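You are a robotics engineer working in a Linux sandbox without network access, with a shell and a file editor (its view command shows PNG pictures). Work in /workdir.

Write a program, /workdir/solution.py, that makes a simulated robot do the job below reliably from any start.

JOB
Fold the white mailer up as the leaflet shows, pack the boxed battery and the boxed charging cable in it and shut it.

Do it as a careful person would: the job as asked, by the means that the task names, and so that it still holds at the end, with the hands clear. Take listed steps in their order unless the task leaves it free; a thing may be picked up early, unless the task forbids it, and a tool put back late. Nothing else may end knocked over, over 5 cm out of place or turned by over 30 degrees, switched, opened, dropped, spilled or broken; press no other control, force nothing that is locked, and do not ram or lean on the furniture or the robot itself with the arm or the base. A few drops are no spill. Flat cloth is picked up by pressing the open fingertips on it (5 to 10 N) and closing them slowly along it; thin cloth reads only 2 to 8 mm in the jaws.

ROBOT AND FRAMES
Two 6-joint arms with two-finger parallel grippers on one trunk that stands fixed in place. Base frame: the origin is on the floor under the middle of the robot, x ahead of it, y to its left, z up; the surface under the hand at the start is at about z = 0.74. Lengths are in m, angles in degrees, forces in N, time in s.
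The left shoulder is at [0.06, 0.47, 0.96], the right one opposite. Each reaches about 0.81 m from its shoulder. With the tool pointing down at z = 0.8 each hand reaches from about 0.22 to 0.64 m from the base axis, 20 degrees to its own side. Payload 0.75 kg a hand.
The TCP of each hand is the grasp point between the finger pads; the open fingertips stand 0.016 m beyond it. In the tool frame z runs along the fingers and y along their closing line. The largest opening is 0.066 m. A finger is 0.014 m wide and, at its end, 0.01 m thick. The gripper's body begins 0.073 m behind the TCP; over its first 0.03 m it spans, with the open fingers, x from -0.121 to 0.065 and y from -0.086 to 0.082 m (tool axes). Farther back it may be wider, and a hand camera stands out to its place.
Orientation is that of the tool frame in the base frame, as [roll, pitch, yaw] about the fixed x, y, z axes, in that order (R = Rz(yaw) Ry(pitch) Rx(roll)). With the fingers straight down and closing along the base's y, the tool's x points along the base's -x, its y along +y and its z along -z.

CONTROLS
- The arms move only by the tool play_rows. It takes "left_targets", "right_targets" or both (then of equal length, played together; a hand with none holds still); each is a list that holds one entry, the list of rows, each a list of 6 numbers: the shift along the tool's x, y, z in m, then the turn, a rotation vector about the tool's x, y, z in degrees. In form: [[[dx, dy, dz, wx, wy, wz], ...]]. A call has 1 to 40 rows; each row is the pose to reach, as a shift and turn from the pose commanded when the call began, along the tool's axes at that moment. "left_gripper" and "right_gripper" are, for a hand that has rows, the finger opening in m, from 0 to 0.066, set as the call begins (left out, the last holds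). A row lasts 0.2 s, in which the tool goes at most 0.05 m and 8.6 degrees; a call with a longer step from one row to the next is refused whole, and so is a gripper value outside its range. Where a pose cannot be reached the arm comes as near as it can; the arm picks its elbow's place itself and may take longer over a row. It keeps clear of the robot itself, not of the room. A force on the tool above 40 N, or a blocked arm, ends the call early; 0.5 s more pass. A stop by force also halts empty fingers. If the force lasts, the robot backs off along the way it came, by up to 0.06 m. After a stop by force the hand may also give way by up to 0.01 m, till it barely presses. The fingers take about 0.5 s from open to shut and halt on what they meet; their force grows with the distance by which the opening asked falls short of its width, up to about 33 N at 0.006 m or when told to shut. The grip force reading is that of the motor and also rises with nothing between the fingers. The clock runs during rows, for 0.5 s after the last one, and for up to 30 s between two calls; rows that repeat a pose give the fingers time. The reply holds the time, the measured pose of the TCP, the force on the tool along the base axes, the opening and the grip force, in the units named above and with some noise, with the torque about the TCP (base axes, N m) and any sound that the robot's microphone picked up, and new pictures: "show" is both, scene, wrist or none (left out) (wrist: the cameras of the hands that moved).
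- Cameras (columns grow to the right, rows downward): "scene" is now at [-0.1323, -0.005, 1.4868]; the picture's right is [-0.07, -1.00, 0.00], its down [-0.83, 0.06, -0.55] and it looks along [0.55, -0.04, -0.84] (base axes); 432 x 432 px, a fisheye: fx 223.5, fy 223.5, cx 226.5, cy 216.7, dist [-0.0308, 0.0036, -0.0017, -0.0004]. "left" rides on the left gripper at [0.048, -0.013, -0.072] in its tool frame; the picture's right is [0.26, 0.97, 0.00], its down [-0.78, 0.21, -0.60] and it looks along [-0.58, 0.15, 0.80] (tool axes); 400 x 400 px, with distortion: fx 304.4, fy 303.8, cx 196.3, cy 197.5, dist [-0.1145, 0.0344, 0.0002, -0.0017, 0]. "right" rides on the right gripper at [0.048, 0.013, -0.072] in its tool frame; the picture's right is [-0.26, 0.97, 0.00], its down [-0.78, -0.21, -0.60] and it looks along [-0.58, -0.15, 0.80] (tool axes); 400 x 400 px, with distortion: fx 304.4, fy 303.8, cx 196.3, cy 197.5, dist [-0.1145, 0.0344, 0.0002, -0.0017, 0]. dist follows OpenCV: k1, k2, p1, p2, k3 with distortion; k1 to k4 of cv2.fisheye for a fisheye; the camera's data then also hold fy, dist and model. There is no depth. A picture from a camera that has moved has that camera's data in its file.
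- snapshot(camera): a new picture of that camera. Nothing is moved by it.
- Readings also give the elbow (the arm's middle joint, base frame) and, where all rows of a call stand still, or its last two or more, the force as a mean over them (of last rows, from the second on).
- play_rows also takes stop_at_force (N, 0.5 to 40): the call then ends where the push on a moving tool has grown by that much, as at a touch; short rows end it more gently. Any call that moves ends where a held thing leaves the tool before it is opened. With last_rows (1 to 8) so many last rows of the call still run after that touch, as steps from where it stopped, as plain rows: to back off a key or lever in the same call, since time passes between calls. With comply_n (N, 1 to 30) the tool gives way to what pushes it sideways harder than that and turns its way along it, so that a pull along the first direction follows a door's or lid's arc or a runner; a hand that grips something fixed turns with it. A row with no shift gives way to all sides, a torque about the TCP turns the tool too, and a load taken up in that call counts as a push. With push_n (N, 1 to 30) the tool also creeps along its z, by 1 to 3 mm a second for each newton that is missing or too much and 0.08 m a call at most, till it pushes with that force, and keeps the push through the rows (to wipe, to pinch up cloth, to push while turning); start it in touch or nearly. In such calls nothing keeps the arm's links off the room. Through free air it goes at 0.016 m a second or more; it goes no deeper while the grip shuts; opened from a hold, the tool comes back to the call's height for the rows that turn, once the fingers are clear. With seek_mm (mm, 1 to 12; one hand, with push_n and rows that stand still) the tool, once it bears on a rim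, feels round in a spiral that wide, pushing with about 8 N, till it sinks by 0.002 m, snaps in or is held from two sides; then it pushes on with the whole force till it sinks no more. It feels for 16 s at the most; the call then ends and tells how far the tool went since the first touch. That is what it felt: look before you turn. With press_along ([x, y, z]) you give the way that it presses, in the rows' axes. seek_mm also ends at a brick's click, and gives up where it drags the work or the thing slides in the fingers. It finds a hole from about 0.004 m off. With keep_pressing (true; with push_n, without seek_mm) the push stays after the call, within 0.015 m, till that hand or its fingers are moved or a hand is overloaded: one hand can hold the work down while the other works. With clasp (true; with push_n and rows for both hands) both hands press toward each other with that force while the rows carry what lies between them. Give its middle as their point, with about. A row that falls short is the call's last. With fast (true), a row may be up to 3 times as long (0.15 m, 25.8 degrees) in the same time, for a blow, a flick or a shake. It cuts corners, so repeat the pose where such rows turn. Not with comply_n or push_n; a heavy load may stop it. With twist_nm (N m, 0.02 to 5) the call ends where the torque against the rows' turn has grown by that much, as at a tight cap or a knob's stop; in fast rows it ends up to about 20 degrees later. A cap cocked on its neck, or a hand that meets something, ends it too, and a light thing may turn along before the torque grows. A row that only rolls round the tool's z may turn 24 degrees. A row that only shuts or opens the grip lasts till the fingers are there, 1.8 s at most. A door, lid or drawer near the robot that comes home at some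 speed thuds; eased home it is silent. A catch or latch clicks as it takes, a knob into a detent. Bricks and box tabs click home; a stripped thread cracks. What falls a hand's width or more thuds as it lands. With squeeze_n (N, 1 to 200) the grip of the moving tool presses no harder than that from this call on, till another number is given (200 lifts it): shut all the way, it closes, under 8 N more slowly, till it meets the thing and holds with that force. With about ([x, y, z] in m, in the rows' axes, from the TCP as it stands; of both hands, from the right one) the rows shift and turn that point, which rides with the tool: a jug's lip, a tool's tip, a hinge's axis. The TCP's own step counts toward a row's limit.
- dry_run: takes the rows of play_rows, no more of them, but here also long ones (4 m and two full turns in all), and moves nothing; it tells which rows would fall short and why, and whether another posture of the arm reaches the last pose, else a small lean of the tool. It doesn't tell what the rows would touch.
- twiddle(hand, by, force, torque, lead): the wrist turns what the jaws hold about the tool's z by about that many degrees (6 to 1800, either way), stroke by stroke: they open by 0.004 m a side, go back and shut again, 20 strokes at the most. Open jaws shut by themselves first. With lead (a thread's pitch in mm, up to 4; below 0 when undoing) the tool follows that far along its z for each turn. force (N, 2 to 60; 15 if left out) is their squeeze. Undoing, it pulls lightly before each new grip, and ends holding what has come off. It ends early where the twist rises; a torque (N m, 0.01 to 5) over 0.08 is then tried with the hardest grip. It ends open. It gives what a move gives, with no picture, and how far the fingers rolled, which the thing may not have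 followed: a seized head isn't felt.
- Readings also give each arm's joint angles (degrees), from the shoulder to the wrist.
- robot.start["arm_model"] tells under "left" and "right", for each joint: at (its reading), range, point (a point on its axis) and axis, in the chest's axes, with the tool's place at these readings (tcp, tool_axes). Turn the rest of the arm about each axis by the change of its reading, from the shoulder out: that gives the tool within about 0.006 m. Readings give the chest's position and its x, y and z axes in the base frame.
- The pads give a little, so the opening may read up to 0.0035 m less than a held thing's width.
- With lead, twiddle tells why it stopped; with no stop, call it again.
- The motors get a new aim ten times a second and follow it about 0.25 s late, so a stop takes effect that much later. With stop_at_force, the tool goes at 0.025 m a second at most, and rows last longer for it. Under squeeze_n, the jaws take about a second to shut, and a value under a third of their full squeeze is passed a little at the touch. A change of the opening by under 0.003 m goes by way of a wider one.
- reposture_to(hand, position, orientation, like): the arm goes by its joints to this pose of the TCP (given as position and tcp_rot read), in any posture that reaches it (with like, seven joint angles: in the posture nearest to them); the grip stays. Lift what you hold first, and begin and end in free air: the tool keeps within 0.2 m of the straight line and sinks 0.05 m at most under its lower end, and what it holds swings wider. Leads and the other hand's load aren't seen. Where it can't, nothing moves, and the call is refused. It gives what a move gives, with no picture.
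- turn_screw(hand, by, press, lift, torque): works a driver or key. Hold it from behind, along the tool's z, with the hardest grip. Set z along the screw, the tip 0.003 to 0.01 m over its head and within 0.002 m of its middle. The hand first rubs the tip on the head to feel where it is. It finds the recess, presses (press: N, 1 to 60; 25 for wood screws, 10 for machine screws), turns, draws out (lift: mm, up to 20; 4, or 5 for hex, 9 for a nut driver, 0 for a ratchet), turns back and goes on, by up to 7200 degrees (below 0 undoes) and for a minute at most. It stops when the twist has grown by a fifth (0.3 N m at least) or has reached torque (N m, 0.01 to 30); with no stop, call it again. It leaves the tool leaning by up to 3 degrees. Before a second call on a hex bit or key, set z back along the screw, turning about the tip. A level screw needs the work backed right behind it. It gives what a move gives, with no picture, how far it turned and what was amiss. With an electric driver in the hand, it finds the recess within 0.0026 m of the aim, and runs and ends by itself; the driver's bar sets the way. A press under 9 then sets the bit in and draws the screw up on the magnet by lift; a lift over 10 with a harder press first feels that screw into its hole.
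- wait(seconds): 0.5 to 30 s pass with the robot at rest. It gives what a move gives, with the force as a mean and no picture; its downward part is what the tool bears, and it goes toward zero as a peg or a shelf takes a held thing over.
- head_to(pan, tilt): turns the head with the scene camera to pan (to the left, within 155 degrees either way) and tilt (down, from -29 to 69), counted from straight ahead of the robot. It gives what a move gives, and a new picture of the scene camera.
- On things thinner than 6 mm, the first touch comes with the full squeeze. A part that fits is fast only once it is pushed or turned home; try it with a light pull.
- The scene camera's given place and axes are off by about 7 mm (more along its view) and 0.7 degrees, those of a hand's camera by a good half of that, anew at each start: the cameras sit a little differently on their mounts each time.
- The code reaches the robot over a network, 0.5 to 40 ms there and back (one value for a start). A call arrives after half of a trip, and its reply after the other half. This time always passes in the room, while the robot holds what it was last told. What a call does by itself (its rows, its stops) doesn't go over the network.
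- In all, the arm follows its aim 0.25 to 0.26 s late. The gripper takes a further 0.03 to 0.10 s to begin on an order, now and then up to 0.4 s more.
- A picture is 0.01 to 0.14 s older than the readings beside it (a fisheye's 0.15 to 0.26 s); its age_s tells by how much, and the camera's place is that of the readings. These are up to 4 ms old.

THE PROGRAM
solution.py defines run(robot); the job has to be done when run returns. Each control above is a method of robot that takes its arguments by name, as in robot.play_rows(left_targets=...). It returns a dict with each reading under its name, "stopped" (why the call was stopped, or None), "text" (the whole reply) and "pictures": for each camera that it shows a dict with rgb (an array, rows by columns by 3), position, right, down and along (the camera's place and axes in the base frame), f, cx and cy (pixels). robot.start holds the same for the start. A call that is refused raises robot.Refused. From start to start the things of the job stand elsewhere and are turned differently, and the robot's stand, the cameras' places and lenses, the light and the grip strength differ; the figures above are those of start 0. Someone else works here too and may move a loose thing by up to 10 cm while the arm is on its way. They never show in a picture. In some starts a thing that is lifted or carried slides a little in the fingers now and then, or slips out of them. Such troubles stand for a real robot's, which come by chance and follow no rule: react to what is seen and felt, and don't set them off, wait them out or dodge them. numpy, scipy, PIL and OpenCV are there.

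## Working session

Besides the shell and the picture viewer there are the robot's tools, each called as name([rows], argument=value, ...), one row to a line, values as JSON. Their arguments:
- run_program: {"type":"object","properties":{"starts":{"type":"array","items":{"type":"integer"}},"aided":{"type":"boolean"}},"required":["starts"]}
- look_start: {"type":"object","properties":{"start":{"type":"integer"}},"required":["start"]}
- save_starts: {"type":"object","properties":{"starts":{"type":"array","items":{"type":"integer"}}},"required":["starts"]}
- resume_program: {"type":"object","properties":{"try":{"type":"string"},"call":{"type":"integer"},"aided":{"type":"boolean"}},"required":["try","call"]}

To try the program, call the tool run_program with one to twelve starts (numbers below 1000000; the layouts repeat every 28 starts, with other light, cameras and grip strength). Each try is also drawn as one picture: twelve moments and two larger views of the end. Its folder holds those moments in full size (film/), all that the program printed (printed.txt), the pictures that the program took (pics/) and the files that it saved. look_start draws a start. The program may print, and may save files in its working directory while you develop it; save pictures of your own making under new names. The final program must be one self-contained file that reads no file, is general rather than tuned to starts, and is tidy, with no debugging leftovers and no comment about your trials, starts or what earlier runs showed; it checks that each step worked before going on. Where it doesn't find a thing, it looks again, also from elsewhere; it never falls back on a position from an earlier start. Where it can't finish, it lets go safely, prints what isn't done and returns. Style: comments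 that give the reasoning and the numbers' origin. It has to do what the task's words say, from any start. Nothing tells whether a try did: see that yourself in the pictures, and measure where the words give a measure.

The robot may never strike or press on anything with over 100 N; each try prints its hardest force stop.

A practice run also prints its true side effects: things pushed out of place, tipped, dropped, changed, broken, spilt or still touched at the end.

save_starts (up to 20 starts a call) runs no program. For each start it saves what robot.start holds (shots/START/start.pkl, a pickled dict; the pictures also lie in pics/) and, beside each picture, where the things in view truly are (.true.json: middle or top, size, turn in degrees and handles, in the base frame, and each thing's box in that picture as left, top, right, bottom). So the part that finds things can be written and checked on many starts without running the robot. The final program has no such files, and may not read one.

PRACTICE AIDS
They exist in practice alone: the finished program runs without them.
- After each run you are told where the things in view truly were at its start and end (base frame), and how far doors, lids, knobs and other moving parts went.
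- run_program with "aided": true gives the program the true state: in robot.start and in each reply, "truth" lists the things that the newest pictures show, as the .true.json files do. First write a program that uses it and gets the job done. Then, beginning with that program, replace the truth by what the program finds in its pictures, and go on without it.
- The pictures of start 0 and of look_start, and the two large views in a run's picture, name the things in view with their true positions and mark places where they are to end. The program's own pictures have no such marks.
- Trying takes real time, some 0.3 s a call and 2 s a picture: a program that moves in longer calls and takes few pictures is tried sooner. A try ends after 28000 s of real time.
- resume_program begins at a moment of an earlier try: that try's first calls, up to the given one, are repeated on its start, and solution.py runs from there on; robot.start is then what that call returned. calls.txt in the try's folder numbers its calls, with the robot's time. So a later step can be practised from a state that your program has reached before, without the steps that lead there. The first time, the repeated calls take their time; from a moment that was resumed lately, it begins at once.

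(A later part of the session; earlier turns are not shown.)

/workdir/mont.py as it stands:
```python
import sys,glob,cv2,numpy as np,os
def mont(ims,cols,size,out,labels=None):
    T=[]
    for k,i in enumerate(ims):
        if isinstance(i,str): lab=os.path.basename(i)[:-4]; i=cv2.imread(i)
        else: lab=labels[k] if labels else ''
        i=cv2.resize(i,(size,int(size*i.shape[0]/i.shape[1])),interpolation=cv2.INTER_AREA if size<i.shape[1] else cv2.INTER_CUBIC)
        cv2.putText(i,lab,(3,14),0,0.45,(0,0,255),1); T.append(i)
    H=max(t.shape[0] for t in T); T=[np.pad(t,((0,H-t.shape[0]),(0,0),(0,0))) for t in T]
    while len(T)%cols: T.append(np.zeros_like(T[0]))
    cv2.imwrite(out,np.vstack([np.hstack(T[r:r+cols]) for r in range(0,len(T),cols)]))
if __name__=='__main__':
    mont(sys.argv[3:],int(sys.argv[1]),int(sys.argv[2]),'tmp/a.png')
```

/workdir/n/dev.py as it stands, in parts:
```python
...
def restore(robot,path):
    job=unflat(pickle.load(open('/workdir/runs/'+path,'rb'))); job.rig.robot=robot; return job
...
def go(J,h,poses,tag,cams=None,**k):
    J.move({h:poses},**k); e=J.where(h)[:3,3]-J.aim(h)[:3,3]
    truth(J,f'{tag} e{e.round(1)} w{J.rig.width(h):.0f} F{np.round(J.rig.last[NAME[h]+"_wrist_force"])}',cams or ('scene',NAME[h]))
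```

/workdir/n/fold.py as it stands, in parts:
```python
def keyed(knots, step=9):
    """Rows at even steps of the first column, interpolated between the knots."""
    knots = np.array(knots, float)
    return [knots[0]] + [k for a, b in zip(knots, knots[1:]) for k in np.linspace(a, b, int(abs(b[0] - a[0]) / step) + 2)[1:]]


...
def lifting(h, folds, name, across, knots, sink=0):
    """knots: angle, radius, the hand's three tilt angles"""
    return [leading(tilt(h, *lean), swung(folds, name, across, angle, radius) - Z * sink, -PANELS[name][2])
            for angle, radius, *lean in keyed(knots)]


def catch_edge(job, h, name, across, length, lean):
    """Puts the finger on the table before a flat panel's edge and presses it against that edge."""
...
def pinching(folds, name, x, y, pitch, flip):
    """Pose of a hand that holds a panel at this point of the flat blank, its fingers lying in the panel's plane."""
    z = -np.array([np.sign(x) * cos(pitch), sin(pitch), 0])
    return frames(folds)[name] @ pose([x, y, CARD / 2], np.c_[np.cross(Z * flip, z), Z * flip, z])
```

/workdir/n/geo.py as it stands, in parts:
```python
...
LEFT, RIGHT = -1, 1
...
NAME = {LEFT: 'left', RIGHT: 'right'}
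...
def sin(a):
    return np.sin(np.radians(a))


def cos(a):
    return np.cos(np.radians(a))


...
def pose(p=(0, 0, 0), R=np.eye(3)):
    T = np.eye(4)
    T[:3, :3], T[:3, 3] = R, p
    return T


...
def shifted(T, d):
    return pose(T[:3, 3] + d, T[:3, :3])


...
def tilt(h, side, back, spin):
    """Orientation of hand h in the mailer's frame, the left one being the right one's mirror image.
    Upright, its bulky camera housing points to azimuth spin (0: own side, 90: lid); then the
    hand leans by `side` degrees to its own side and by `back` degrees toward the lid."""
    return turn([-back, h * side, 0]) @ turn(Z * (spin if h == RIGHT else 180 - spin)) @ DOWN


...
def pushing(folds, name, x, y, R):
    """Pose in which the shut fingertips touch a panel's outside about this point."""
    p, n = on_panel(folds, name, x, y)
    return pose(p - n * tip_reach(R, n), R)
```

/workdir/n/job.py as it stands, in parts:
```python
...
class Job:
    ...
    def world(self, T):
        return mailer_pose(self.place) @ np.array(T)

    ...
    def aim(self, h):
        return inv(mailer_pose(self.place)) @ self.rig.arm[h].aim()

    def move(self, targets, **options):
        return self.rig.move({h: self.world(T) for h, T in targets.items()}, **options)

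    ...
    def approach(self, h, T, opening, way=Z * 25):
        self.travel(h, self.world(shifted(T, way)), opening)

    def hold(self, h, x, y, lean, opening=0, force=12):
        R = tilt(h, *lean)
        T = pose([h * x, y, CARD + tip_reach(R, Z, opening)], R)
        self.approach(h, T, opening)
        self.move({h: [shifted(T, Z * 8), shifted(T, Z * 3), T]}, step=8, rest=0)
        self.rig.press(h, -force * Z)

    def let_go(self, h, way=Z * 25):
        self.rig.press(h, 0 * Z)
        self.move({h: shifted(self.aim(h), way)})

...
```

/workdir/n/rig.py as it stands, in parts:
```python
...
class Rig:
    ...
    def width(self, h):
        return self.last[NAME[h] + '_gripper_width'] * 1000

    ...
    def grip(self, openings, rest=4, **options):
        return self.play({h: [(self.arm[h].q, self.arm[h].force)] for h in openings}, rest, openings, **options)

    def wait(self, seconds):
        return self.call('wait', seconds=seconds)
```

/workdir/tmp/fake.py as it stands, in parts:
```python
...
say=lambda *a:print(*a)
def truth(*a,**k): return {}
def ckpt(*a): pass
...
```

```bash
cd /workdir && cat n/eye.py n/job.py n/fold.py n/dev.py
```

```text
# ---------------------------------------------------------------- cameras
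def camera_in_hand(h):
    return TCP @ pose([48, 13 * h, -72], turn(Z * (90 + 14.8 * h)) @ turn(X * -36.55))


def hand_camera(h, q, zero, mount):
    return fk(h, q + zero) @ camera_in_hand(h) @ twist(mount)


def looking(h, eye, at, spin):
    """Pose of the hand that puts its camera at eye, with the point `at` in the picture's free upper part."""
    along = unit(np.array(at) - eye)
    right = unit(np.cross(along, [0.01, 0.02, 1]))
    R = np.c_[right, np.cross(along, right), along] @ turn(Z * spin) @ turn(X * -7)
    return pose(eye, R) @ inv(camera_in_hand(h))


class View:
    """A picture and the pose of the camera that took it."""

    def __init__(self, picture, camera=None):
        self.rgb = picture['rgb'].astype(np.float32)
        self.K = np.array([[picture['f'], 0, picture['cx']], [0, picture['fy'], picture['cy']], [0, 0, 1]])
        self.dist, self.fisheye = np.array(picture['dist'], float), picture['model'] == 'fisheye'
        if camera is None:
            u, _, v = np.linalg.svd(np.c_[picture['right'], picture['down'], picture['along']])
            camera = pose(np.array(picture['position']) * 1000, u @ v)
        self.camera = camera

    def project(self, P, camera=None):
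        x, y, z = np.moveaxis(apply(inv(self.camera if camera is None else camera), P), -1, 0)
        k = self.dist
        if self.fisheye:
            r = np.hypot(x, y) + 1e-9
            t = np.arctan2(r, z)
            scale = t * np.polyval(np.r_[k[3::-1], 1], t * t) / r
            u, v = x * scale, y * scale
        else:
            a, b = x / np.maximum(z, 0.1), y / np.maximum(z, 0.1)
            r2 = np.minimum(a * a + b * b, 2)
            scale = np.polyval([k[4], k[1], k[0], 1], r2)
            u = a * scale + 2 * k[2] * a * b + k[3] * (r2 + 2 * a * a)
            v = b * scale + 2 * k[3] * a * b + k[2] * (r2 + 2 * b * b)
        return np.stack([u, v], -1) * np.diag(self.K)[:2] + self.K[:2, 2]

    def from_above(self, xs, ys, z):
        gx, gy = np.meshgrid(xs, ys, indexing='ij')
        return sample(self.rgb, self.project(np.stack([gx, gy, np.full(gx.shape, z)], -1)))


def sample(image, uv):
    uv = np.asarray(uv, np.float32)
    grid = uv if uv.ndim == 3 else uv[None]
    return cv2.remap(image, grid[..., 0], grid[..., 1], cv2.INTER_LINEAR).reshape(uv.shape[:-1] + image.shape[2:])


HALF = np.array([(11, -111.6), (88.4, -111.6), (88.4, -110.3), (112.5, -108.8), (137, -94.8), (137, -58.5), (137, -54.8),
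                 (148.8, -54.8), (149, -51.8), (210, -48.8), (210, -38), (211.5, -38), (211.5, -19), (210, -19), (210, 19),
                 (211.5, 19), (211.5, 38), (210, 38), (210, 48.8), (149, 51.8), (148.8, 54.8), (137, 54.8), (137, 58.5),
                 (137, 94.8), (112.5, 108.8), (97, 109.8), (100, 119.5), (108, 126), (117, 136.5), (131.3, 158),
                 (131.3, 195), (82.3, 212.5), (79.3, 216), (79.3, 248), (73.5, 262.7), (70, 265), (60, 268.5), (0, 268.5)])


def blank_rim():
    points, normals = [], []
    for a, b in zip(HALF, HALF[1:]):
        length = np.linalg.norm(b - a)
        d = (b - a) / length
        if length >= 12 and a[1] != 248:
            for t in np.arange(3, length - 2, 5):
                for s in HANDS:
                    points.append([*(a + d * t) * [s, 1], CARD / 2])
                    normals.append([s * d[1], -d[0], 0])
    return np.array(points), np.array(normals)


def find_blank(view):
    cell, n = 4, 72
    xs, ys = np.arange(0, 850, cell), np.arange(-550, 550, cell)
    image = view.from_above(xs, ys, TABLE) + 1
    blueness = image[..., 2] / image[..., 0]
    middle = np.outer((xs > 250) & (xs < 550), abs(ys) < 350)
    lit = image[..., 0] > 0.55 * np.percentile(image[middle][:, 0], 70)
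    wood, white = np.percentile(blueness[middle & lit], [25, 85])
    score = np.clip((blueness - (wood + white) / 2) / (white - wood) * 3, -1, 1) * lit * (blueness < white + 0.2)
    best = (-1, None)
    for yaw in range(-180, 180, 3):
        R = turn(Z * yaw)[:2, :2]
        outline = (np.r_[HALF, HALF[::-1] * [-1, 1]] - [0, 60]) @ R.T
        shape = np.zeros((2 * n + 1, 2 * n + 1), np.uint8)
        cv2.fillPoly(shape, [np.round((outline[:, ::-1] / cell + n) * 16).astype(np.int32)], 1, shift=4)
        around, rim = cv2.dilate(shape, np.ones((11, 11))) - shape, shape - cv2.erode(shape, np.ones((11, 11)))
        kernel = (rim / rim.sum() + 0.5 * shape / shape.sum() - 1.5 * around / around.sum()) / 3
        match = cv2.filter2D(score.astype(np.float32), -1, kernel, borderType=cv2.BORDER_CONSTANT)
        i, j = np.unravel_index(match.argmax(), match.shape)
        if match[i, j] > best[0]:
            best = (match[i, j], np.r_[[xs[i], ys[j]] - R @ [0, 60], yaw])
    return best


def find_edges(view, camera, P, N, reach):
    blue = cv2.GaussianBlur(view.rgb[..., 2], (0, 0), 0.8)
    uv = view.project(P, camera)
    along, out = view.project(P + np.cross(Z, N) * 2, camera) - uv, view.project(P + N * 2, camera) - uv
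    normal = np.c_[along[:, 1], -along[:, 0]]
    normal *= (np.sign((normal * out).sum(1)) / (np.linalg.norm(normal, axis=1) + 1e-9))[:, None]
    s = np.arange(-reach - 1, reach + 1.1, 0.5)
    values = sample(blue, uv[:, None] + normal[:, None] * s[:, None])
    drop, s = values[:, :-4] - values[:, 4:], s[2:-2]
    i, k = np.arange(len(P)), np.clip(drop.argmax(1), 1, len(s) - 2)
    a, b, c = drop[i, k - 1], drop[i, k], drop[i, k + 1]
    edge = uv + normal * (s[k] + 0.25 * np.clip((a - c) / np.minimum(a - 2 * b + c, -1e-6), -2, 2))[:, None]
    card, wood = sample(view.rgb, edge - normal * 3) + 1, sample(view.rgb, edge + normal * 3) + 1
    ok = ((b > 8) & (wood[:, 0] > 0.55 * card[:, 0]) & (card[:, 2] / card[:, 0] > 0.72)
          & (wood[:, 2] / wood[:, 0] < 0.85 * card[:, 2] / card[:, 0])
          & (edge > 4).all(1) & (edge < len(blue) - 5).all(1) & (apply(inv(camera), P)[:, 2] > 30))
    return P[ok], edge[ok], normal[ok]


def edge_errors(view, camera, P, edge, normal):
    return ((view.project(P, camera) - edge) * normal).sum(1)


def match_blank(view, place, reaches=(30, 20, 10, 5, 3)):
    start, x = inv(mailer_pose(place)) @ view.camera, np.zeros(6)
    for reach in reaches:
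        found = find_edges(view, start @ twist(x), *BLANK_RIM, reach)

        def errors(x):
            return np.r_[edge_errors(view, start @ twist(x), *found), x / [10, 10, 10, 3, 3, 3] * reach / 10]
        x = least_squares(errors, x, loss='soft_l1' if reach > 10 else 'cauchy', f_scale=reach / 6,
                          x_scale=[10, 10, 10, 1, 1, 1]).x
    return found if len(found[0]) > 50 and np.median(abs(errors(x))) < 0.5 else None


BLANK_RIM = blank_rim()


def survey_postures(h, place, count=6):
    rng, options = np.random.default_rng(3), []
    for _ in range(20000):
        at = apply(mailer_pose(place), [rng.uniform(-30, 100) * h, rng.uniform(-20, 120), 0])
        eye = at + rng.uniform([-150, -170, 200], [150, 170, 330])
        T = looking(h, eye, at, rng.uniform(0, 360))
        q = ik(h, T)
        if joint_room(q) > 6 and T[2, 3] > 850 and T[2, 2] < -0.55 and 250 < T[0, 3] < 500 and abs(q[3]) < 60 and eye[0] > 220:
            options.append(q)
        if len(options) == 60:
            break
    options, chosen = np.array(options), options[:1]
    while len(chosen) < count:
        apart = np.min([np.linalg.norm((options - q) * [3, 2, 2, 2, 2, 1], axis=1) for q in chosen], 0)
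        chosen.append(options[apart.argmax()])
    return sorted(chosen, key=lambda q: q[5])


def calibrate(rig, place):
    shots = []
    for h in HANDS:
        for q in survey_postures(h, place):
            picture = rig.swing({h: [q]}, show='wrist')['pictures'][NAME[h]]
            q = rig.read_joints(h)
            view = View(picture, hand_camera(h, q, np.zeros(6), np.zeros(6)))
            found = match_blank(view, place)
            if found:
                shots.append((h, q, view, found))
        rig.swing({h: [ik(h, PARK[h])]})
    spread = np.tile([1.5] * 6 + [3, 3, 5, 0.4, 0.4, 0.4], 2)

    def errors(x):
        to_mailer, arms = inv(mailer_pose(place + x[24:])), dict(zip(HANDS, x[:24].reshape(2, 2, 6)))
        return np.concatenate([x[:24] / spread * 1.5] + [edge_errors(view, to_mailer @ hand_camera(h, q, *arms[h]), *found)
                                                         for h, q, view, found in shots])
    fit = least_squares(errors, np.zeros(27), loss='soft_l1', f_scale=0.7)
    for h, (zero, mount) in zip(HANDS, fit.x[:24].reshape(2, 2, 6)):
        rig.arm[h].zero, rig.arm[h].mount = zero, mount
    say('calibrated', len(shots), np.median(abs(fit.fun)).round(2), place + fit.x[24:])
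    return place + fit.x[24:]


# ---------------------------------------------------------------- the job
class Job:
    def __init__(self, robot):
        self.rig = Rig(robot)
        self.folds = {}

    def world(self, T):
        return mailer_pose(self.place) @ np.array(T)

    def where(self, h):
        return inv(mailer_pose(self.place)) @ self.rig.tip(h)

    def aim(self, h):
        return inv(mailer_pose(self.place)) @ self.rig.arm[h].aim()

    def move(self, targets, **options):
        return self.rig.move({h: self.world(T) for h, T in targets.items()}, **options)

    def clearance(self, h, q, opening, cloud):
        T = fk(h, q + self.rig.arm[h].zero)
        fingers, body = hand_points(T, opening)
        P = np.r_[fingers, body]
        other = np.concatenate(hand_points(self.rig.arm[-h].aim(), self.rig.arm[-h].opening))
        return min(np.min(hand_distance(T, opening, cloud)), np.min(hand_distance(T, opening, other)) - 3,
                   fingers[:, 2].min() - TABLE, body[:, 2].min() - TABLE - 10,
                   np.maximum(P[:, 0] - 172, P[:, 2] - 826).min() + 8,
                   (630 + 0.3 * np.clip(P[:, 2] - TABLE, 0, None) - P[:, 0]).min(), 10 * joint_room(q) + 20)

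    def travel(self, h, T, opening=None, **options):
        """Through free air to a pose in the base frame."""
        arm, F = self.rig.arm[h], frames(self.folds)
        opening = arm.opening if opening is None else opening
        cloud = np.concatenate([apply(mailer_pose(self.place) @ F[name], P) for name, P in PANEL_POINTS.items()])
        start, goal, wide = arm.q, arm.joints(T), max(opening, arm.opening)
        ends = [self.clearance(h, start, arm.opening, cloud), self.clearance(h, goal, opening, cloud)]

        def free(a, b):
            for q in np.linspace(a, b, int(abs(b - a).max() / 3) + 3)[1:]:
                tip = fk(h, q)
                need = min(25, *(room - 3 + 0.15 * gap(tip, fk(h, end))[0] for room, end in zip(ends, (start, goal))))
                if self.clearance(h, q, wide, cloud) < need:
                    return False
            return True

        def backed(T):
            poses = [shifted(T, d * way) for d in (40, 90, 150) for way in (-T[:3, 2], Z, unit(Z - h * Y), -h * Y)]
            return [q for q in (ik(h, P) - arm.zero for P in poses) if joint_room(q) > 0]
        nodes = np.array([start, goal] + backed(arm.aim()) + backed(T)
                         + [ik(h, PARK[h]) * [1, 1, 1, 1, 1, 0] + [0, 0, 0, 0, 0, a] for a in (-140, -45, 50, 140)])
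        cost, checked = abs((nodes[:, None] - nodes) * [3, 3, 3, 1, 1, 0.7]).max(2) + 10, set()
        while True:
            length, before = dijkstra(cost, indices=0, return_predecessors=True)
            if np.isinf(length[1]):
                raise Failed(f'no free way for the {NAME[h]} hand')
            route = [1]
            while route[0]:
                route.insert(0, before[route[0]])
            for a, b in zip(route, route[1:]):
                if (a, b) not in checked and not free(nodes[a], nodes[b]):
                    cost[a, b] = cost[b, a] = np.inf
                    break
                checked.add((a, b))
            else:
                return self.rig.swing({h: list(nodes[route[1:]])}, grip={h: opening}, **options)

    def approach(self, h, T, opening, way=Z * 25):
        self.travel(h, self.world(shifted(T, way)), opening)

    def hold(self, h, x, y, lean, opening=0, force=12):
        R = tilt(h, *lean)
        T = pose([h * x, y, CARD + tip_reach(R, Z, opening)], R)
        self.approach(h, T, opening)
        self.move({h: [shifted(T, Z * 8), shifted(T, Z * 3), T]}, step=8, rest=0)
        self.rig.press(h, -force * Z)

    def let_go(self, h, way=Z * 25):
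        self.rig.press(h, 0 * Z)
        self.move({h: shifted(self.aim(h), way)})

    def set_up(self):
        for h in HANDS:
            self.rig.reposture(h, PARK[h])
        view = View(self.rig.call('head_to', pan=0, tilt=56)['pictures']['scene'])
        score, self.place = find_blank(view)
        self.place = calibrate(self.rig, self.place)


def keyed(knots, step=9):
    """Rows at even steps of the first column, interpolated between the knots."""
    knots = np.array(knots, float)
    return [knots[0]] + [k for a, b in zip(knots, knots[1:]) for k in np.linspace(a, b, int(abs(b[0] - a[0]) / step) + 2)[1:]]


def leading(R, p, direction):
    """Pose that puts the outer edge of the shut finger that leads in this direction at p."""
    return pose(p - R[:, 1] * 10 * np.sign(R[:, 1] @ direction), R)


def swung(folds, name, across, angle, radius):
    """The point of a panel's outside at this distance from its hinge, if the panel is turned to this angle."""
    parent, hinge, away, _ = PANELS[name]
    return apply(frames(folds)[parent], hinge + across * abs(np.cross(away, Z)) + radius * (away * cos(angle) + Z * sin(angle))
                 + CARD / 2 * (away * sin(angle) - Z * cos(angle)))


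def lifting(h, folds, name, across, knots, sink=0):
    """knots: angle, radius, the hand's three tilt angles"""
    return [leading(tilt(h, *lean), swung(folds, name, across, angle, radius) - Z * sink, -PANELS[name][2])
            for angle, radius, *lean in keyed(knots)]


def catch_edge(job, h, name, across, length, lean):
    """Puts the finger on the table before a flat panel's edge and presses it against that edge."""
    def at(angle, radius, sink):
        return lifting(h, job.folds, name, across, [(angle, length + radius, *lean)], sink)[0]
    job.approach(h, at(0, 8, 0), 0, Z * 15)
    job.move({h: at(0, 8, 4)}, step=5)
    sink = at(0, 8, 0)[2, 3] - job.where(h)[2, 3] + 1
    job.move({h: [at(0, 8, sink), at(0, -7, sink)]}, step=3)
    say('catch', name, round(sink, 1), job.where(h)[:3, 3] - at(0, 0, 0)[:3, 3])
    job.move({h: [at(a, -7, sink) for a in (11, 22, 33, 44)]}, step=6, rest=3)
    truth(job, 'pass1', (NAME[h],), False)
    job.move({h: [at(36, 8, sink), at(18, 9, sink), at(0, 7, sink - 1), at(0, -6, sink - 1)]}, step=6)
    truth(job, 'pass2', (NAME[h],), False)
    return sink - 1


def pinching(folds, name, x, y, pitch, flip):
    """Pose of a hand that holds a panel at this point of the flat blank, its fingers lying in the panel's plane."""
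    z = -np.array([np.sign(x) * cos(pitch), sin(pitch), 0])
    return frames(folds)[name] @ pose([x, y, CARD / 2], np.c_[np.cross(Z * flip, z), Z * flip, z])
import pickle,traceback
LOG=[]; TRUTH={}; SEEN={}
def say(*a):
    np.set_printoptions(precision=1,suppress=True,linewidth=200)
    open('out.txt','a').write(' '.join(str(x) for x in a)+'\n')
def note_call(rig,name,r):
    rig.n=getattr(rig,'n',0)+1
    LOG.append(dict(n=rig.n,name=name,r=r,arm={h:dict(a.__dict__) for h,a in rig.arm.items()}))
    extra=[l[:170] for l in r['text'].split('\n') if l.strip() and not l.startswith(('left_','right_','time','chest','head','taken','stops so far')) and 'joints allow' not in l]
    if extra: say('call',rig.n,extra)
def flat(o):
    if type(o).__name__ in CLS: return ('@obj',type(o).__name__,flat(o.__dict__))
    if isinstance(o,dict): return {k:flat(v) for k,v in o.items()}
    if isinstance(o,list): return [flat(v) for v in o]
    return o
CLS=('Job','Rig','Arm','View','Item')
def unflat(o):
    if isinstance(o,tuple) and len(o)==3 and isinstance(o[0],str) and o[0]=='@obj':
        x=object.__new__(globals()[o[1]]); x.__dict__.update(unflat(o[2])); return x
    if isinstance(o,dict): return {k:unflat(v) for k,v in o.items()}
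    if isinstance(o,list): return [unflat(v) for v in o]
    return o
def ckpt(job,name):
    rb=job.rig.robot; job.rig.robot=None; job.rig.heard=job.rig.heard[-3000:]
    pickle.dump(flat(job),open(f'ck_{name}.pkl','wb')); job.rig.robot=rb; say('CKPT',name,'call',job.rig.n,'t',job.rig.last['time_s'])
def restore(robot,path):
    job=unflat(pickle.load(open('/workdir/runs/'+path,'rb'))); job.rig.robot=robot; return job
TN={'front wall':'front','back wall':'back','lid':'lid','tuck flap':'tuck','white mailer':'floor'}
for _s in HANDS:
    for _a,_b in (('front ear','front ear'),('back ear','back ear'),('lid wing','wing'),('outer wall','outer'),('wall top','top'),('inner wall','inner')): TN[NAME[_s]+' '+_a]=(_b,_s)
def short(n): return n if isinstance(n,str) else NAME[n[1]][0].upper()+''.join(w[0] for w in n[0].split())
def fmt(folds): return ' '.join(f'{short(n)}={a:.0f}' for n,a in folds.items() if abs(a)>0.9 or n in SEEN)
def parse_truth(things):
    t={TN.get(x['name'].replace('white mailer ',''),x['name']):x for x in things}
    return t
def truth(job,tag='',cams=('scene',),adopt=True):
    """aided: print the true state and take it over"""
    t={}
    for c in cams: t.update(parse_truth(job.rig.call('snapshot',camera=c).get('truth',[])))
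    if not t: return t
    TRUTH.update(t); folds={n:t[n]['now'] for n in PANELS if n in t and 'now' in t[n]}
    allf={**job.folds,**folds}; F=frames(allf)
    known=[n for n in folds if n in ('front','back','lid','tuck') and (PANELS[n][0]=='floor' or PANELS[n][0] in folds) or n[0]=='outer']
    A=np.array([apply(F[n],PANELS[n][1]) for n in known]+([[0,0,0]] if 'floor' in t else []))
    Bw=np.array([t[n]['pivot'] for n in known]+([t['floor']['centre']] if 'floor' in t else []))*1000
    if len(A)<2: say('  T',job.rig.n,tag,'?',fmt(folds)); return t
    f=lambda x:np.r_[(apply(mailer_pose(x),A)-Bw)[:,:2].ravel(),(x[2]-t['floor']['yaw'])*2 if 'floor' in t else 0]
    p=least_squares(f,job.place).x
    if not hasattr(job,'bias'): job.bias=job.place-p; job.bias[2]=0
    say('T',job.rig.n,tag,'moved',p+job.bias-job.place,*(['tilt',t['floor']['tilt']] if t.get('floor',{}).get('tilt') else []),fmt({n:a for n,a in folds.items() if abs(a-SEEN.get(n,999))>0.7}))
    SEEN.update({n:a for n,a in folds.items() if abs(a-SEEN.get(n,999))>0.7})
    if adopt: job.place=p+job.bias; job.folds=allf
    return t
def run(robot):
    try: main(robot)
    except Exception as e: say(traceback.format_exc()[-900:])
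    finally: pickle.dump(LOG,open('log.pkl','wb'))
def check_hands(rig,paths,grip):
    worst=999
    for i in range(0,max(map(len,paths.values()))):
        T={h:fk(h,(paths[h][min(i,len(paths[h])-1)][0] if h in paths else rig.arm[h].q)+rig.arm[h].zero) for h in HANDS}
        if gap(T[LEFT],T[RIGHT])[0]>400: continue
        w={h:(grip or {}).get(h,rig.arm[h].opening) for h in HANDS}
        worst=min(worst,*(np.min(hand_distance(T[h],w[h],np.concatenate(hand_points(T[-h],w[-h])))) for h in HANDS))
    if worst<20: say('HANDS',rig.n+1,round(worst))
def go(J,h,poses,tag,cams=None,**k):
    J.move({h:poses},**k); e=J.where(h)[:3,3]-J.aim(h)[:3,3]
    truth(J,f'{tag} e{e.round(1)} w{J.rig.width(h):.0f} F{np.round(J.rig.last[NAME[h]+"_wrist_force"])}',cams or ('scene',NAME[h]))
```

```bash
cd /workdir && for f in e1 e2 e4 e5 e6; do echo "#### $f"; cat n/$f.py; done; cat b.sh last.sh tmp/fake.py; cat design.py; cat tmp/d11.py
```

```text
#### e1
def main(robot):
    J=restore(robot,'018_start2/ck_cal.pkl'); g=J.rig; del J.bias; truth(J)
    for k in range(2):
        for h in HANDS: J.hold(h,120,0,15,-30,opening=0,force=4)
        say([J.where(h)[:3,3] for h in HANDS])
        G={h:J.aim(h) for h in HANDS}; goal=np.array([345,0,-90.])
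        g.move({h:[mailer_pose(p)@G[h] for p in np.linspace(J.place,goal,6)[1:]] for h in HANDS},step=5)
        J.place=goal; say([J.where(h)[:3,3] for h in HANDS])
        for h in HANDS: J.let_go(h)
        truth(J)
    ckpt(J,'canon')
#### e2
def lift_front(J):
    g=J.rig; h=LEFT
    J.hold(RIGHT,57,44,(24.9,14.9,211),56); truth(J,'held',('left',))
    s=catch_edge(J,h,'front',-45,58,(5,12,0))
    L=lambda *k:lifting(h,J.folds,'front',-45,k,s)
    J.move({h:L((0,50,5,12,0),(45,50,10,5,0),(75,44,15,-4,3))},step=5,rest=0)
    s=0
    go(J,h,L((75,44,15,-4,3),(110,44,22,-2,3),(125,45,24,-1,3)),'peak',step=6)
    g.wait(5)
    go(J,h,L((125,45,24,-1,3),(110,46,22,-2,3),(55,48,15,-4,3)),'rest',('left','scene'),step=8)
def lift_ear(J):
    g=J.rig; h=LEFT; n=('back ear',h)
    s=catch_edge(J,h,n,76,48.6,(-5,-8,95))
    L=lambda *k:lifting(h,J.folds,n,76,k,s)
    J.move({h:L((0,41,-5,-8,95),(45,41,3,-5,100))},step=4,rest=0)
    go(J,h,L((45,41,3,-5,100),(75,35,12,-3,105),(112,36,24,-1,110)),'112',step=5)
    g.wait(5)
    go(J,h,L((112,36,24,-1,110),(40,40,20,-1,110)),'rest',step=8)
def back_wall(J):
    g=J.rig; h=LEFT; n=('back ear',h)
    J.let_go(h,Z*40-X*20); J.let_go(RIGHT)
    J.hold(RIGHT,143,-4,(39,-8.3,168),58,22); truth(J,'held',('scene',))
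    def P(*knots):
        return [pinching({'back':a,n:e},n,-88.4-28,53.6+46,p,-1) for a,e,p in keyed(knots,7)]
    T=P((0,62,23))[0]
    J.approach(h,T,26,-T[:3,2]*30); J.move({h:T},step=6)
    g.grip({h:0},squeeze_n=15); say(g.width(h))
    go(J,h,P((0,62,23),(70,31,43),(105,-33,38)),'105',('scene',),step=5)
    go(J,h,P((105,-33,38),(163,-65,30)),'163',('scene','right','left'),step=5)
    g.wait(6); truth(J,'wait',('scene','left'))
    go(J,h,P((163,-65,30),(105,-33,38),(93,15,41)),'93',('scene',),step=5)
    g.grip({h:26}); T=J.aim(h); J.move({h:shifted(T,-T[:3,2]*35)}); truth(J,'free',('scene','left'))
def main(robot):
    J=restore(robot,'024_start5/ck_canon.pkl')
    lift_front(J)
    lift_ear(J)
    ckpt(J,'ear')
    back_wall(J)
    ckpt(J,'back')
#### e4
def ear(J,h,wall):
    n=(wall+' ear',h); k=-1 if wall=='front' else 1
    u,r,t0,t1=(36,27,(39,-1,65),(44,-1,66)) if k<0 else (35,33,(52,-14,155),(52,-19,153))
    def P(a0,a1):
        return [pushing({**J.folds,wall:np.interp(a,(0,90),(J.folds[wall],92)),n:a},n,h*(88.4+u),k*(53.6+r),tilt(h,*np.add(t0,np.subtract(t1,t0)*max(a,0)/147))) for a, in keyed([[a0],[a1]],10)]
    J.approach(h,P(-26,0)[0],0,np.array([h*15,0,20]))
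    go(J,h,P(-26,150),f'{n}',step=7)
    J.rig.wait(5)
    go(J,h,P(150,66),'rest',step=10)
    J.move({h:shifted(J.aim(h),np.array([h*25,0,25]))})
def main(robot):
    J=restore(robot,'032_start5/ck_back.pkl'); g=J.rig; h=LEFT; J.folds['back']=83.5
    J.let_go(RIGHT)
    J.hold(RIGHT,52,-22,(38,3,-80)); truth(J,'held',('scene',))
    ear(J,h,'front'); ear(J,h,'back')
    ckpt(J,'ears')
#### e5
def straddle(h,x,z,lean,opening,y=-6):
    R=tilt(h,lean,-3,-90)
    return pose([h*(x-opening/2*cos(lean)),y,z+opening/2*sin(lean)],R)
def lead(h,x,z,lean,opening,y=-8):
    R=tilt(h,lean,-3,-90); d=opening/2+10
    return pose([h*(x+d*cos(lean)),y,z-d*sin(lean)],R)
def polar(a,r): return 90.7+r*cos(a),0.9+r*sin(a)
def main(robot):
    J=restore(robot,'034_start5/ck_ears.pkl'); g=J.rig; h=LEFT; n=('inner',h)
    J.let_go(RIGHT); J.hold(RIGHT,52,-22,(38,3,-80)); truth(J,'held',('scene',))
    s=catch_edge(J,h,n,-8,56.4,(-8,-8,-90))
    L=lambda *k:lifting(h,J.folds,n,-8,k,s); J.folds[('top',h)]=J.folds[('outer',h)]=0
    go(J,h,L((0,50,-8,-8,-90),(25,50,4,-6,-90),(62,45,8,-3,-90)),'62',step=5)
    A=lambda *k:[lead(h,*polar(a,r),l,0) for a,r,l in keyed(k)]
    go(J,h,A((25,91,9),(60,91,13),(114,90,17))[1:],'up',step=8)
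    g.wait(4)
    go(J,h,A((114,90,17),(56,92,13))[1:]+[lead(h,160,85,13,0)],'back',step=12)
    J.move({h:lead(h,165,120,13,0)}); J.move({h:straddle(h,175,112,17,66)},grip={h:66})
    go(J,h,[straddle(h,158,45,17,66)],'round',step=10)
    ckpt(J,'round')
    O=lambda *k:[straddle(h,*polar(a,r),l,66) for a,r,l in keyed(k)]
    go(J,h,O((36,70,17),(94,68,20)),'stop',step=6)
    ckpt(J,'stop')
    go(J,h,[straddle(h,82,65,18,66)],'s1',step=2,push={h:J.world(pose())[:3,:3]@[-h*5,0,-4]},rest=2)
    go(J,h,[straddle(h,80,61,10,66)],'s2',step=2,push={h:J.world(pose())[:3,:3]@[-h*7,0,-10]},rest=2)
    go(J,h,[straddle(h,79,60,0,66)],'s3',step=2,push={h:J.world(pose())[:3,:3]@[-h*5,0,-18]},rest=2)
    go(J,h,[straddle(h,79,60,0,66)],'s4',step=2,push={h:J.world(pose())[:3,:3]@[-h*2,0,-24]},rest=2)
    ckpt(J,'stroke')
#### e6
def straddle(h,x,z,lean,opening,y=-4):
    R=tilt(h,lean,-3,-90)
    return pose([h*(x-opening/2*cos(lean)),y,z+opening/2*sin(lean)],R)
def lead(h,x,z,lean,opening,y=-4):
    R=tilt(h,lean,-3,-90); d=opening/2+10
    return pose([h*(x+d*cos(lean)),y,z-d*sin(lean)],R)
def polar(a,r): return 90.7+r*cos(a),0.9+r*sin(a)
def main(robot):
    J=restore(robot,'045_start5/ck_round.pkl'); g=J.rig; h=LEFT; n=('inner',h)
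    J.move({h:straddle(h,178,125,17,66)}); J.move({h:lead(h,185,115,13,0)},grip={h:0})
    J.let_go(RIGHT)
    T=pose([60,-53.6,36],tilt(RIGHT,28,0,0))
    J.approach(RIGHT,shifted(T,-Y*7),36,-T[:3,2]*45); J.move({RIGHT:shifted(T,-Y*7)})
    go(J,RIGHT,[shifted(T,Y*1)],'pinched',('scene','left'),grip={RIGHT:0},squeeze_n=200,rest=5,step=3)
    ckpt(J,'pinched')
    go(J,h,[lead(h,170,40,14,0)],'down',step=10)
    A=lambda *k:[lead(h,*polar(a,r),l,0) for a,r,l in keyed(k)]
    go(J,h,A((30,74,14),(60,70,15),(94,68,8)),'stop',step=6)
    ckpt(J,'stop')
    F=lambda a,b:{h:J.world(pose())[:3,:3]@[-h*a,0,-b]}
    go(J,h,[lead(h,82,66,0,0)],'s1',step=2,push=F(5,4),rest=2)
    go(J,h,[lead(h,79,61,-8,0)],'s2',step=2,push=F(6,9),rest=2)
    go(J,h,[lead(h,78,59,-8,0)],'s3',step=2,push=F(5,16),rest=2)
    go(J,h,[lead(h,78,59,-8,0)],'s4',step=2,push=F(2,21),rest=2)
    ckpt(J,'stroke')
#!/bin/bash
cd /workdir; cat n/geo.py n/rig.py n/eye.py n/job.py n/fold.py n/dev.py "$@" > solution.py; python3 -m py_compile solution.py
#!/bin/bash
cd /workdir; d=$(ls -d runs/* | tail -1); echo $d; tail -${2:-80} $d/out.txt | cut -c1-260; tail -8 $d/printed.txt | cut -c1-300
n=$(ls $d/pics/*.png 2>/dev/null| grep -v "/000_" | grep -E "${1:-left|right}" | wc -l)
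[ $n -gt 0 ] && python3 mont.py ${3:-5} ${4:-320} $(ls $d/pics/*.png | grep -v "/000_" | grep -E "${1:-left|right}" | tail -${5:-15})
# offline: run main() against a robot that does exactly what is asked (finds planning errors)
import sys,time
src=open('/workdir/solution.py').read(); exec(src)
np.set_printoptions(precision=1,suppress=True,linewidth=200)
say=lambda *a:print(*a)
def truth(*a,**k): return {}
def ckpt(*a): pass
def fcall(self,name,**args):
    self.n=getattr(self,'n',0)+1
    return {**self.last,'stopped':None}
Rig.call=fcall
Rig.read_joints=lambda self,h:self.arm[h].q
t=time.time(); main(None); print('ok',round(time.time()-t,1),'s')
exec(open('/workdir/n/geo.py').read()); exec(open('/workdir/n/fold.py').read())
np.set_printoptions(precision=1,suppress=True,linewidth=200)
from scipy.optimize import differential_evolution
PLACE=(345,0,-90)
def cloud(folds):
    F=frames(folds); return {n:apply(F[n],P) for n,P in PANEL_POINTS.items()}
class State:
    """one moment: folds, and which panels each hand's tip may touch"""
    def __init__(s,folds,touch={},near={}):
        s.folds=folds; c=cloud(folds); s.P=np.concatenate(list(c.values()))
        s.names=[n for n in c for _ in c[n]]
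        s.touch={h:np.array([n in touch.get(h,()) for n in s.names]) for h in HANDS}
        s.near={h:np.array([n in near.get(h,()) for n in s.names]) for h in HANDS}
        s.up=s.P[:,2]>4
def margins(st,hands,place=PLACE):
    """hands: {h:(T,opening)} in box frame -> dict of margins, 1 = just enough"""
    B=mailer_pose(place); m={}; pts={}
    for h,(T,w) in hands.items():
        n=NAME[h][0]; q=ik(h,B@T); m[n+'q']=joint_room(q)/10
        t,f,b=hand_distance(T,w,st.P); tc=st.touch[h]; nr=st.near[h]; o=st.up&~tc&~nr
        if o.any():
            for k,d,need in (('tip',t,6),('fing',f,7),('body',b,12)):
                i=np.argmin(np.where(o,d,999)); m[f'{n}{k}:{st.names[i]}']=d[i]/need
        if (tc&st.up).any(): m[n+'fing*']=(f[tc&st.up].min()+3)/5; m[n+'body*']=b[tc&st.up].min()/10
        if (nr&st.up).any(): m[n+'body+']=b[nr&st.up].min()/10
        F,Bd=hand_points(T,w); pts[h]=np.r_[F,Bd]
        m[n+'table']=Bd[:,2].min()/28; m[n+'ftable']=(F[np.r_[0:len(F)]%len(FINGER_POINTS)>=8,2].min()+2)/6
        W=apply(B,pts[h]); m[n+'plat']=np.maximum(W[:,0]-172,W[:,2]-826).min()/10
        m[n+'leaf']=(635+np.clip(W[:,2]-740,0,300)*0.3-W[:,0]).min()/20
    if len(hands)==2:
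        m['hands']=min(min(d.min() for d in hand_distance(hands[h][0],hands[h][1],pts[-h])) for h in HANDS)/20
    return m
def score(seq,places=(PLACE,),show=False):
    allm=[]
    for i,(st,hands) in enumerate(seq):
        for pl in places: allm+=[(v,k,i) for k,v in margins(st,hands,pl).items()]
    v=np.array([a[0] for a in allm])
    if show:
        seen=set(); out=[]
        for a in sorted(allm,key=lambda a:a[0]):
            if a[1] not in seen and a[0]<2.2: seen.add(a[1]); out.append(f'{a[1]}@{a[2]}={a[0]:.1f}')
        print('  ',' '.join(out[:9]))
    return -np.log(np.exp(-3*np.clip(v,-20,9)).sum())/3
def optimise(build,bounds,n=2500,seed=0,pen=None,x0=None):
    lo,hi=np.array(bounds,float).T; rng=np.random.default_rng(seed)
    f=lambda x:score(build(x))-(pen(x) if pen else 0)
    k=30; pop=lo+(hi-lo)*rng.random((k*3,len(lo)))
    if x0 is not None: pop[0]=x0
    val=np.array([f(x) for x in pop]); i=np.argsort(-val)[:k]; pop,val=pop[i],val[i]
    for it in range(n):
        j=it%k; a,b=rng.choice(k,2,replace=False); best=pop[np.argsort(-val)[rng.integers(6)]]
        x=pop[j]+rng.uniform(.4,.9)*(best-pop[j]+pop[a]-pop[b]); x=np.clip(np.where(rng.random(len(x))<.85,x,pop[j]),lo,hi)
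        v=f(x)
        if v>val[j]: pop[j],val[j]=x,v
    x=pop[val.argmax()].round(); print('best',round(val.max(),2),[int(v) for v in x]); score(build(x),show=True); return x
def draw(seq,path='/workdir/tmp/a.png',views=((-60,30),(0,0),(90,0)),size=260):
    rows=[]
    for az,el in views:
        V=turn(X*(-90+el))@turn(Z*az); row=[]
        for st,hands in seq:
            im=np.full((size,size,3),255,np.uint8); polys=[]; F=frames(st.folds)
            for n,p in PANELS.items(): polys.append((apply(F[n],p[3]),(200,225,235)))
            for h,(T,w) in hands.items():
                cs=[b.corners for b in BODY]+[(s.corners+Y*w/2)*[1,k,1] for s in (FINGERTIP,FINGER) for k in (1,-1)]
                for c in cs:
                    c=apply(T,c); hull=cv2.convexHull((c@V.T)[:,:2].astype(np.float32),returnPoints=False)[:,0]
                    polys.append((c[hull],(120,120,220) if h==RIGHT else (220,150,120)))
            for P,col in sorted(polys,key=lambda p:(p[0]@V.T)[:,2].mean()-(500 if p[0][:,2].max()<4 else 0)):
                uv=(((P-[0,20,80])@V.T)[:,:2]*[1,-1]*size/460+size/2).round().astype(np.int32)
                cv2.fillPoly(im,[uv],col); cv2.polylines(im,[uv],True,(0,0,0))
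            row.append(im)
        rows.append(np.hstack(row))
    cv2.imwrite(path,np.vstack(rows))
def hold(h,x,y,lean,az,w=66):
    return pose([h*x,y,CARD+7*abs(sin(lean))],tilt(h,lean*cos(az),lean*sin(az),az+180)),w
def lerp(t,ts,vs):
    vs=np.array(vs,float); return np.array([np.interp(t,ts,v) for v in vs.T])

def showq(seq):
    for st,hs in seq: print('  ',*[f'{NAME[h][0]} {ik(h,mailer_pose(PLACE)@T).round()} {T[:3,3].round()}' for h,(T,w) in hs.items()])
exec(open('design.py').read())
def straddle(h,x,z,lean,opening,y=-6):
    R=tilt(h,lean,-3,-90)
    return pose([h*(x-opening/2*cos(lean)),y,z+opening/2*sin(lean)],R),opening
base={'front':90,'back':88}
for k in ('front ear','back ear','outer','top','inner'): base[k,RIGHT]=90
flat={'front':90,'back':86}
W=[straddle(LEFT,84,70,20,66),straddle(LEFT,76,60,0,66),straddle(LEFT,91,50,15,44),straddle(LEFT,91,15,0,20)]
for f in (flat,base):
  S=State(f,{RIGHT:['front']+([('front ear',RIGHT)] if f is flat else [])})
  for x,z,l in ((60,35,15),(60,35,30),(65,38,25),(50,38,15),(45,38,25),(40,40,35)):
    A=pose([x,-53.6,z],tilt(RIGHT,l,0,0)),2
    m=margins(S,{RIGHT:(A[0],30)}); PA=np.concatenate(hand_points(*A))
    hs=[min(min(d.min() for d in hand_distance(T,w,PA)),min(d.min() for d in hand_distance(*A,np.concatenate(hand_points(T,w))))) for T,w in W]
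    print(x,z,l,np.round(hs),' '.join(f'{k}={v:.1f}' for k,v in sorted(m.items(),key=lambda a:a[1])[:4] if '*' not in k),ik(RIGHT,mailer_pose(PLACE)@A[0]))
```

View /workdir/start0/pics/000_scene.png

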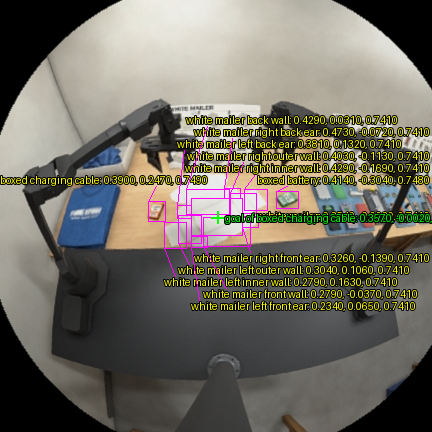

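```bash
cd /workdir && cat > n/e8.py <<'EOF'
def back_wall(J):
    g=J.rig; h=LEFT; n=('back ear',h)
    J.let_go(h,Z*40-X*20); J.let_go(RIGHT)
    J.hold(RIGHT,180,0,(24,0,0),66,17); truth(J,'held',('scene',))
    def P(*knots):
        return [pinching({'back':a,n:e},n,-88.4-28,53.6+46,p,-1) for a,e,p in keyed(knots,7)]
    T=P((0,62,23))[0]
    J.approach(h,T,26,-T[:3,2]*30); J.move({h:T},step=6)
    g.grip({h:0},squeeze_n=15); say(g.width(h))
    go(J,h,P((0,62,23),(70,28,41),(105,-40,40)),'105',('scene',),step=5)
    go(J,h,P((105,-40,40),(163,-70,29)),'163',('scene','right','left'),step=5)
    g.wait(6); truth(J,'wait',('scene','left'))
    go(J,h,P((163,-70,29),(105,-40,40),(93,10,41)),'93',('scene',),step=5)
    g.grip({h:26}); T=J.aim(h); J.move({h:shifted(T,-T[:3,2]*35)}); truth(J,'free',('scene','left'))
def main(robot):
    J=restore(robot,'048_start5/ck_ear.pkl')
    back_wall(J)
    ckpt(J,'back')
EOF
./b.sh n/e8.py && python3 tmp/fake.py
```

```text
0.0
ok 1.2 s
```

resume_program(try="runs/048_start5", call=77, aided=true)

```text
start 5: the program ran to its end; ended at 237 s after 27 calls; force stops 0; side effects: spares box right inner is still touched; picture: runs/049_start5/film.png
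truly, at the start (base frame, m): white mailer middle [0.304, -0.008, 0.741], turned -81.0 degrees; boxed battery middle [0.323, -0.343, 0.748], turned 127.0 degrees; white mailer inside top [0.308, -0.008, 0.742], turned -81.0 degrees; boxed charging cable middle [0.296, 0.302, 0.749], turned 161.0 degrees; white mailer right outer wall middle [0.321, -0.127, 0.741], turned to -0.0 degrees (shut 90.0, open 0.0); white mailer right wall top middle [0.326, -0.158, 0.741], turned to 0.0 degrees (shut 90.0, open 0.0); white mailer right inner wall middle [0.331, -0.188, 0.741], turned to 0.0 degrees (shut 90.0, open 0.0); white mailer right back ear middle [0.4, -0.107, 0.741], turned to 0.0 degrees (shut 90.0, open 0.0); white mailer right front ear middle [0.24, -0.131, 0.741], turned to -0.0 degrees (shut 90.0, open 0.0); white mailer back wall middle [0.385, 0.004, 0.741], turned to -0.0 degrees (shut 90.0, open 0.0); white mailer front wall middle [0.222, -0.02, 0.741], turned to 0.0 degrees (shut 90.0, open 0.0); white mailer right lid wing middle [0.483, -0.087, 0.741], turned to 0.0 degrees (shut 90.0, open 0.0); white mailer left back ear middle [0.367, 0.114, 0.741], turned to 0.0 degrees (shut 90.0, open 0.0); white mailer left outer wall middle [0.286, 0.111, 0.741], turned to -0.0 degrees (shut 90.0, open 0.0); white mailer left wall top middle [0.281, 0.141, 0.741], turned to 0.0 degrees (shut 90.0, open 0.0); white mailer left inner wall middle [0.277, 0.172, 0.741], turned to 0.0 degrees (shut 90.0, open 0.0)
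truly, at the end (base frame, m): white mailer middle [0.335, 0.002, 0.741], turned -87.0 degrees; boxed battery middle [0.323, -0.343, 0.748], turned 127.0 degrees; white mailer inside top [0.339, 0.002, 0.742], turned -87.0 degrees; boxed charging cable middle [0.296, 0.302, 0.749], turned 161.0 degrees; white mailer right inner wall middle [0.344, -0.18, 0.741], turned to 0.9 degrees (shut 90.0, open 0.0); white mailer right wall top middle [0.342, -0.149, 0.741], turned to -0.8 degrees (shut 90.0, open 0.0); white mailer left lid wing middle [0.386, 0.109, 0.853], turned to 0.1 degrees (shut 90.0, open 0.0); white mailer left back ear middle [0.388, 0.116, 0.768], turned to -12.3 degrees (shut 90.0, open 0.0); white mailer right outer wall middle [0.341, -0.118, 0.741], turned to -0.1 degrees (shut 90.0, open 0.0); white mailer left inner wall middle [0.325, 0.184, 0.742], turned to -0.0 degrees (shut 90.0, open 0.0); white mailer left outer wall middle [0.329, 0.122, 0.741], turned to 0.2 degrees (shut 90.0, open 0.0); white mailer right back ear middle [0.398, -0.107, 0.768], turned to -9.7 degrees (shut 90.0, open 0.0); white mailer right front ear middle [0.277, -0.113, 0.767], turned to 0.0 degrees (shut 90.0, open 0.0); white mailer right lid wing middle [0.397, -0.099, 0.853], turned to 0.1 degrees (shut 90.0, open 0.0); white mailer lid middle [0.391, 0.005, 0.851], turned to 0.0 degrees (shut 90.0, open 0.0); white mailer back wall middle [0.389, 0.004, 0.77], turned to 88.2 degrees (shut 90.0, open 0.0)
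truly, parts that move: white mailer right outer wall turns from 90 (shut) to 0 (open) degrees: -0 at the start, -3 to 1.6 on the way, -0.1 at the end; white mailer right wall top turns from 90 (shut) to 0 (open) degrees: 0 at the start, -0.9 to 0.9 on the way, -0.8 at the end; white mailer right inner wall turns from 90 (shut) to 0 (open) degrees: 0 at the start, 0 to 1.7 on the way, 0.9 at the end; white mailer right back ear turns from 90 (shut) to 0 (open) degrees: 0 at the start, -22.2 to 0.1 on the way, -9.7 at the end; white mailer right front ear turns from 90 (shut) to 0 (open) degrees: -0 at the start, -0 to -0 on the way, 0 at the end; white mailer back wall turns from 90 (shut) to 0 (open) degrees: -0 at the start, -0.1 to 150 on the way, 88.2 at the end; white mailer front wall turns from 90 (shut) to 0 (open) degrees: 0 at the start, 0 to 120.4 on the way, 69 at the end; white mailer right lid wing turns from 90 (shut) to 0 (open) degrees: 0 at the start, 0 to 0.1 on the way, 0.1 at the end
```

```bash
cd /workdir && ./last.sh 'scene|left|right' 40 5 320 10
```

```text
runs/049_start5
T 85 held moved [ 0.2  0.1 -0.2] Lbe=61
1.3
T 91 105 e[ 0.2 -0.2  1. ] w1 F[-15.   7.   4.] moved [-2.  -0.2  0.7] tilt 1 back=105 Lbe=-39 Ri=1
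T 95 163 e[-0.7  5.8  5.5] w2 F[ 15. -12.  -5.] moved [-6.5  0.9  1.4] tilt 1 back=150 Lbe=-71 Lo=1 Rbe=-15 Ro=-2 Rt=0
T 98 wait moved [-1.  -0.1  0.7] tilt 1 Rbe=-22
T 100 93 e[-0.8 -1.9 -1.8] w1 F[ 10.  -5. -11.] moved [-4.2  0.2  1. ] tilt 1 back=91 Lbe=8 Rbe=-10 Ro=1 Rt=-1
T 104 free moved [ 0.  -0.1 -0. ] back=88 Lbe=-12 Ro=-0
CKPT back call 104 t 236.8
```

```bash
cd /workdir && cat > n/steps.py <<'EOF'
def straddle(h,x,z,lean,opening,y=-4):
    R=tilt(h,lean,-3,-90)
    return pose([h*(x-opening/2*cos(lean)),y,z+opening/2*sin(lean)],R)
def lead(h,x,z,lean,opening=0,y=-4):
    R=tilt(h,lean,-3,-90); d=opening/2+10
    return pose([h*(x+d*cos(lean)),y,z-d*sin(lean)],R)
def polar(a,r): return 90.7+r*cos(a),0.9+r*sin(a)
def pinch_front(J,h):
    T=pose([60*h,-53.6,36],tilt(h,28,0,0)); off=-Y*46*cos(J.folds['front'])
    J.approach(h,shifted(T,off),36,-T[:3,2]*45); J.move({h:shifted(T,off)})
    go(J,h,[shifted(T,Y*1)],'pinched',('scene',NAME[-h]),grip={h:0},squeeze_n=200,rest=5,step=3)
def ear(J,h,wall,peak):
    n=(wall+' ear',h); k=-1 if wall=='front' else 1
    u,r,t0,t1=(36,27,(39,-1,65),(44,-1,66)) if k<0 else (35,33,(52,-14,155),(52,-19,153))
    def P(a0,a1):
        return [pushing({**J.folds,wall:np.interp(a,(0,90),(J.folds[wall],92)),n:a},n,h*(88.4+u),k*(53.6+r),tilt(h,*np.add(t0,np.subtract(t1,t0)*max(a,0)/147))) for a, in keyed([[a0],[a1]],10)]
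    a0=min(J.folds.get(n,0),0)-26
    J.approach(h,P(a0,0)[0],0,np.array([h*15,0,20]))
    go(J,h,P(a0,peak),f'{n}',step=7)
    J.rig.wait(5)
    go(J,h,P(peak,66),'rest',step=10)
    J.move({h:shifted(J.aim(h),np.array([h*25,0,25]))})
def side_up(J,h):
    g=J.rig; n=('inner',h)
    s=catch_edge(J,h,n,-8,56.4,(-8,-8,-90))
    L=lambda *k:lifting(h,J.folds,n,-8,k,s); J.folds[('top',h)]=J.folds[('outer',h)]=0
    go(J,h,L((0,50,-8,-8,-90),(25,50,4,-6,-90),(62,45,8,-3,-90)),'62',step=5)
    A=lambda *k:[lead(h,*polar(a,r),l,0) for a,r,l in keyed(k)]
    go(J,h,A((25,91,9),(60,91,13),(114,90,17))[1:],'up',step=8)
    g.wait(4)
    go(J,h,A((114,90,17),(56,92,13))[1:]+[lead(h,160,85,13),lead(h,185,85,13)],'back',step=12)
    go(J,h,[lead(h,170,40,14,0)],'down',step=10)
    go(J,h,A((30,74,14),(60,70,15),(94,68,8)),'stop',step=6)
EOF
cat > n/e9.py <<'EOF'
def main(robot):
    J=restore(robot,'049_start5/ck_back.pkl'); g=J.rig; h=LEFT
    J.let_go(RIGHT)
    pinch_front(J,RIGHT)
    ear(J,h,'back',155); ear(J,h,'front',135)
    ckpt(J,'ears')
    side_up(J,h)
    ckpt(J,'stop')
    F=lambda a,b:{h:J.world(pose())[:3,:3]@[-h*a,0,-b]}
    go(J,h,[lead(h,82,66,0,0)],'s1',step=2,push=F(5,4),rest=2)
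    go(J,h,[lead(h,79,61,-8,0)],'s2',step=2,push=F(4,8),rest=2)
    ckpt(J,'stroke')
EOF
./b.sh n/steps.py n/e9.py && python3 tmp/fake.py
```

```text
Traceback (most recent call last):
  File "/workdir/tmp/fake.py", line 13, in <module>
    t=time.time(); main(None); print('ok',round(time.time()-t,1),'s')
                   ~~~~^^^^^^
  File "<string>", line 819, in main
  File "<string>", line 799, in ear
  File "<string>", line 649, in approach
  File "<string>", line 636, in travel
Failed: no free way for the left hand
```

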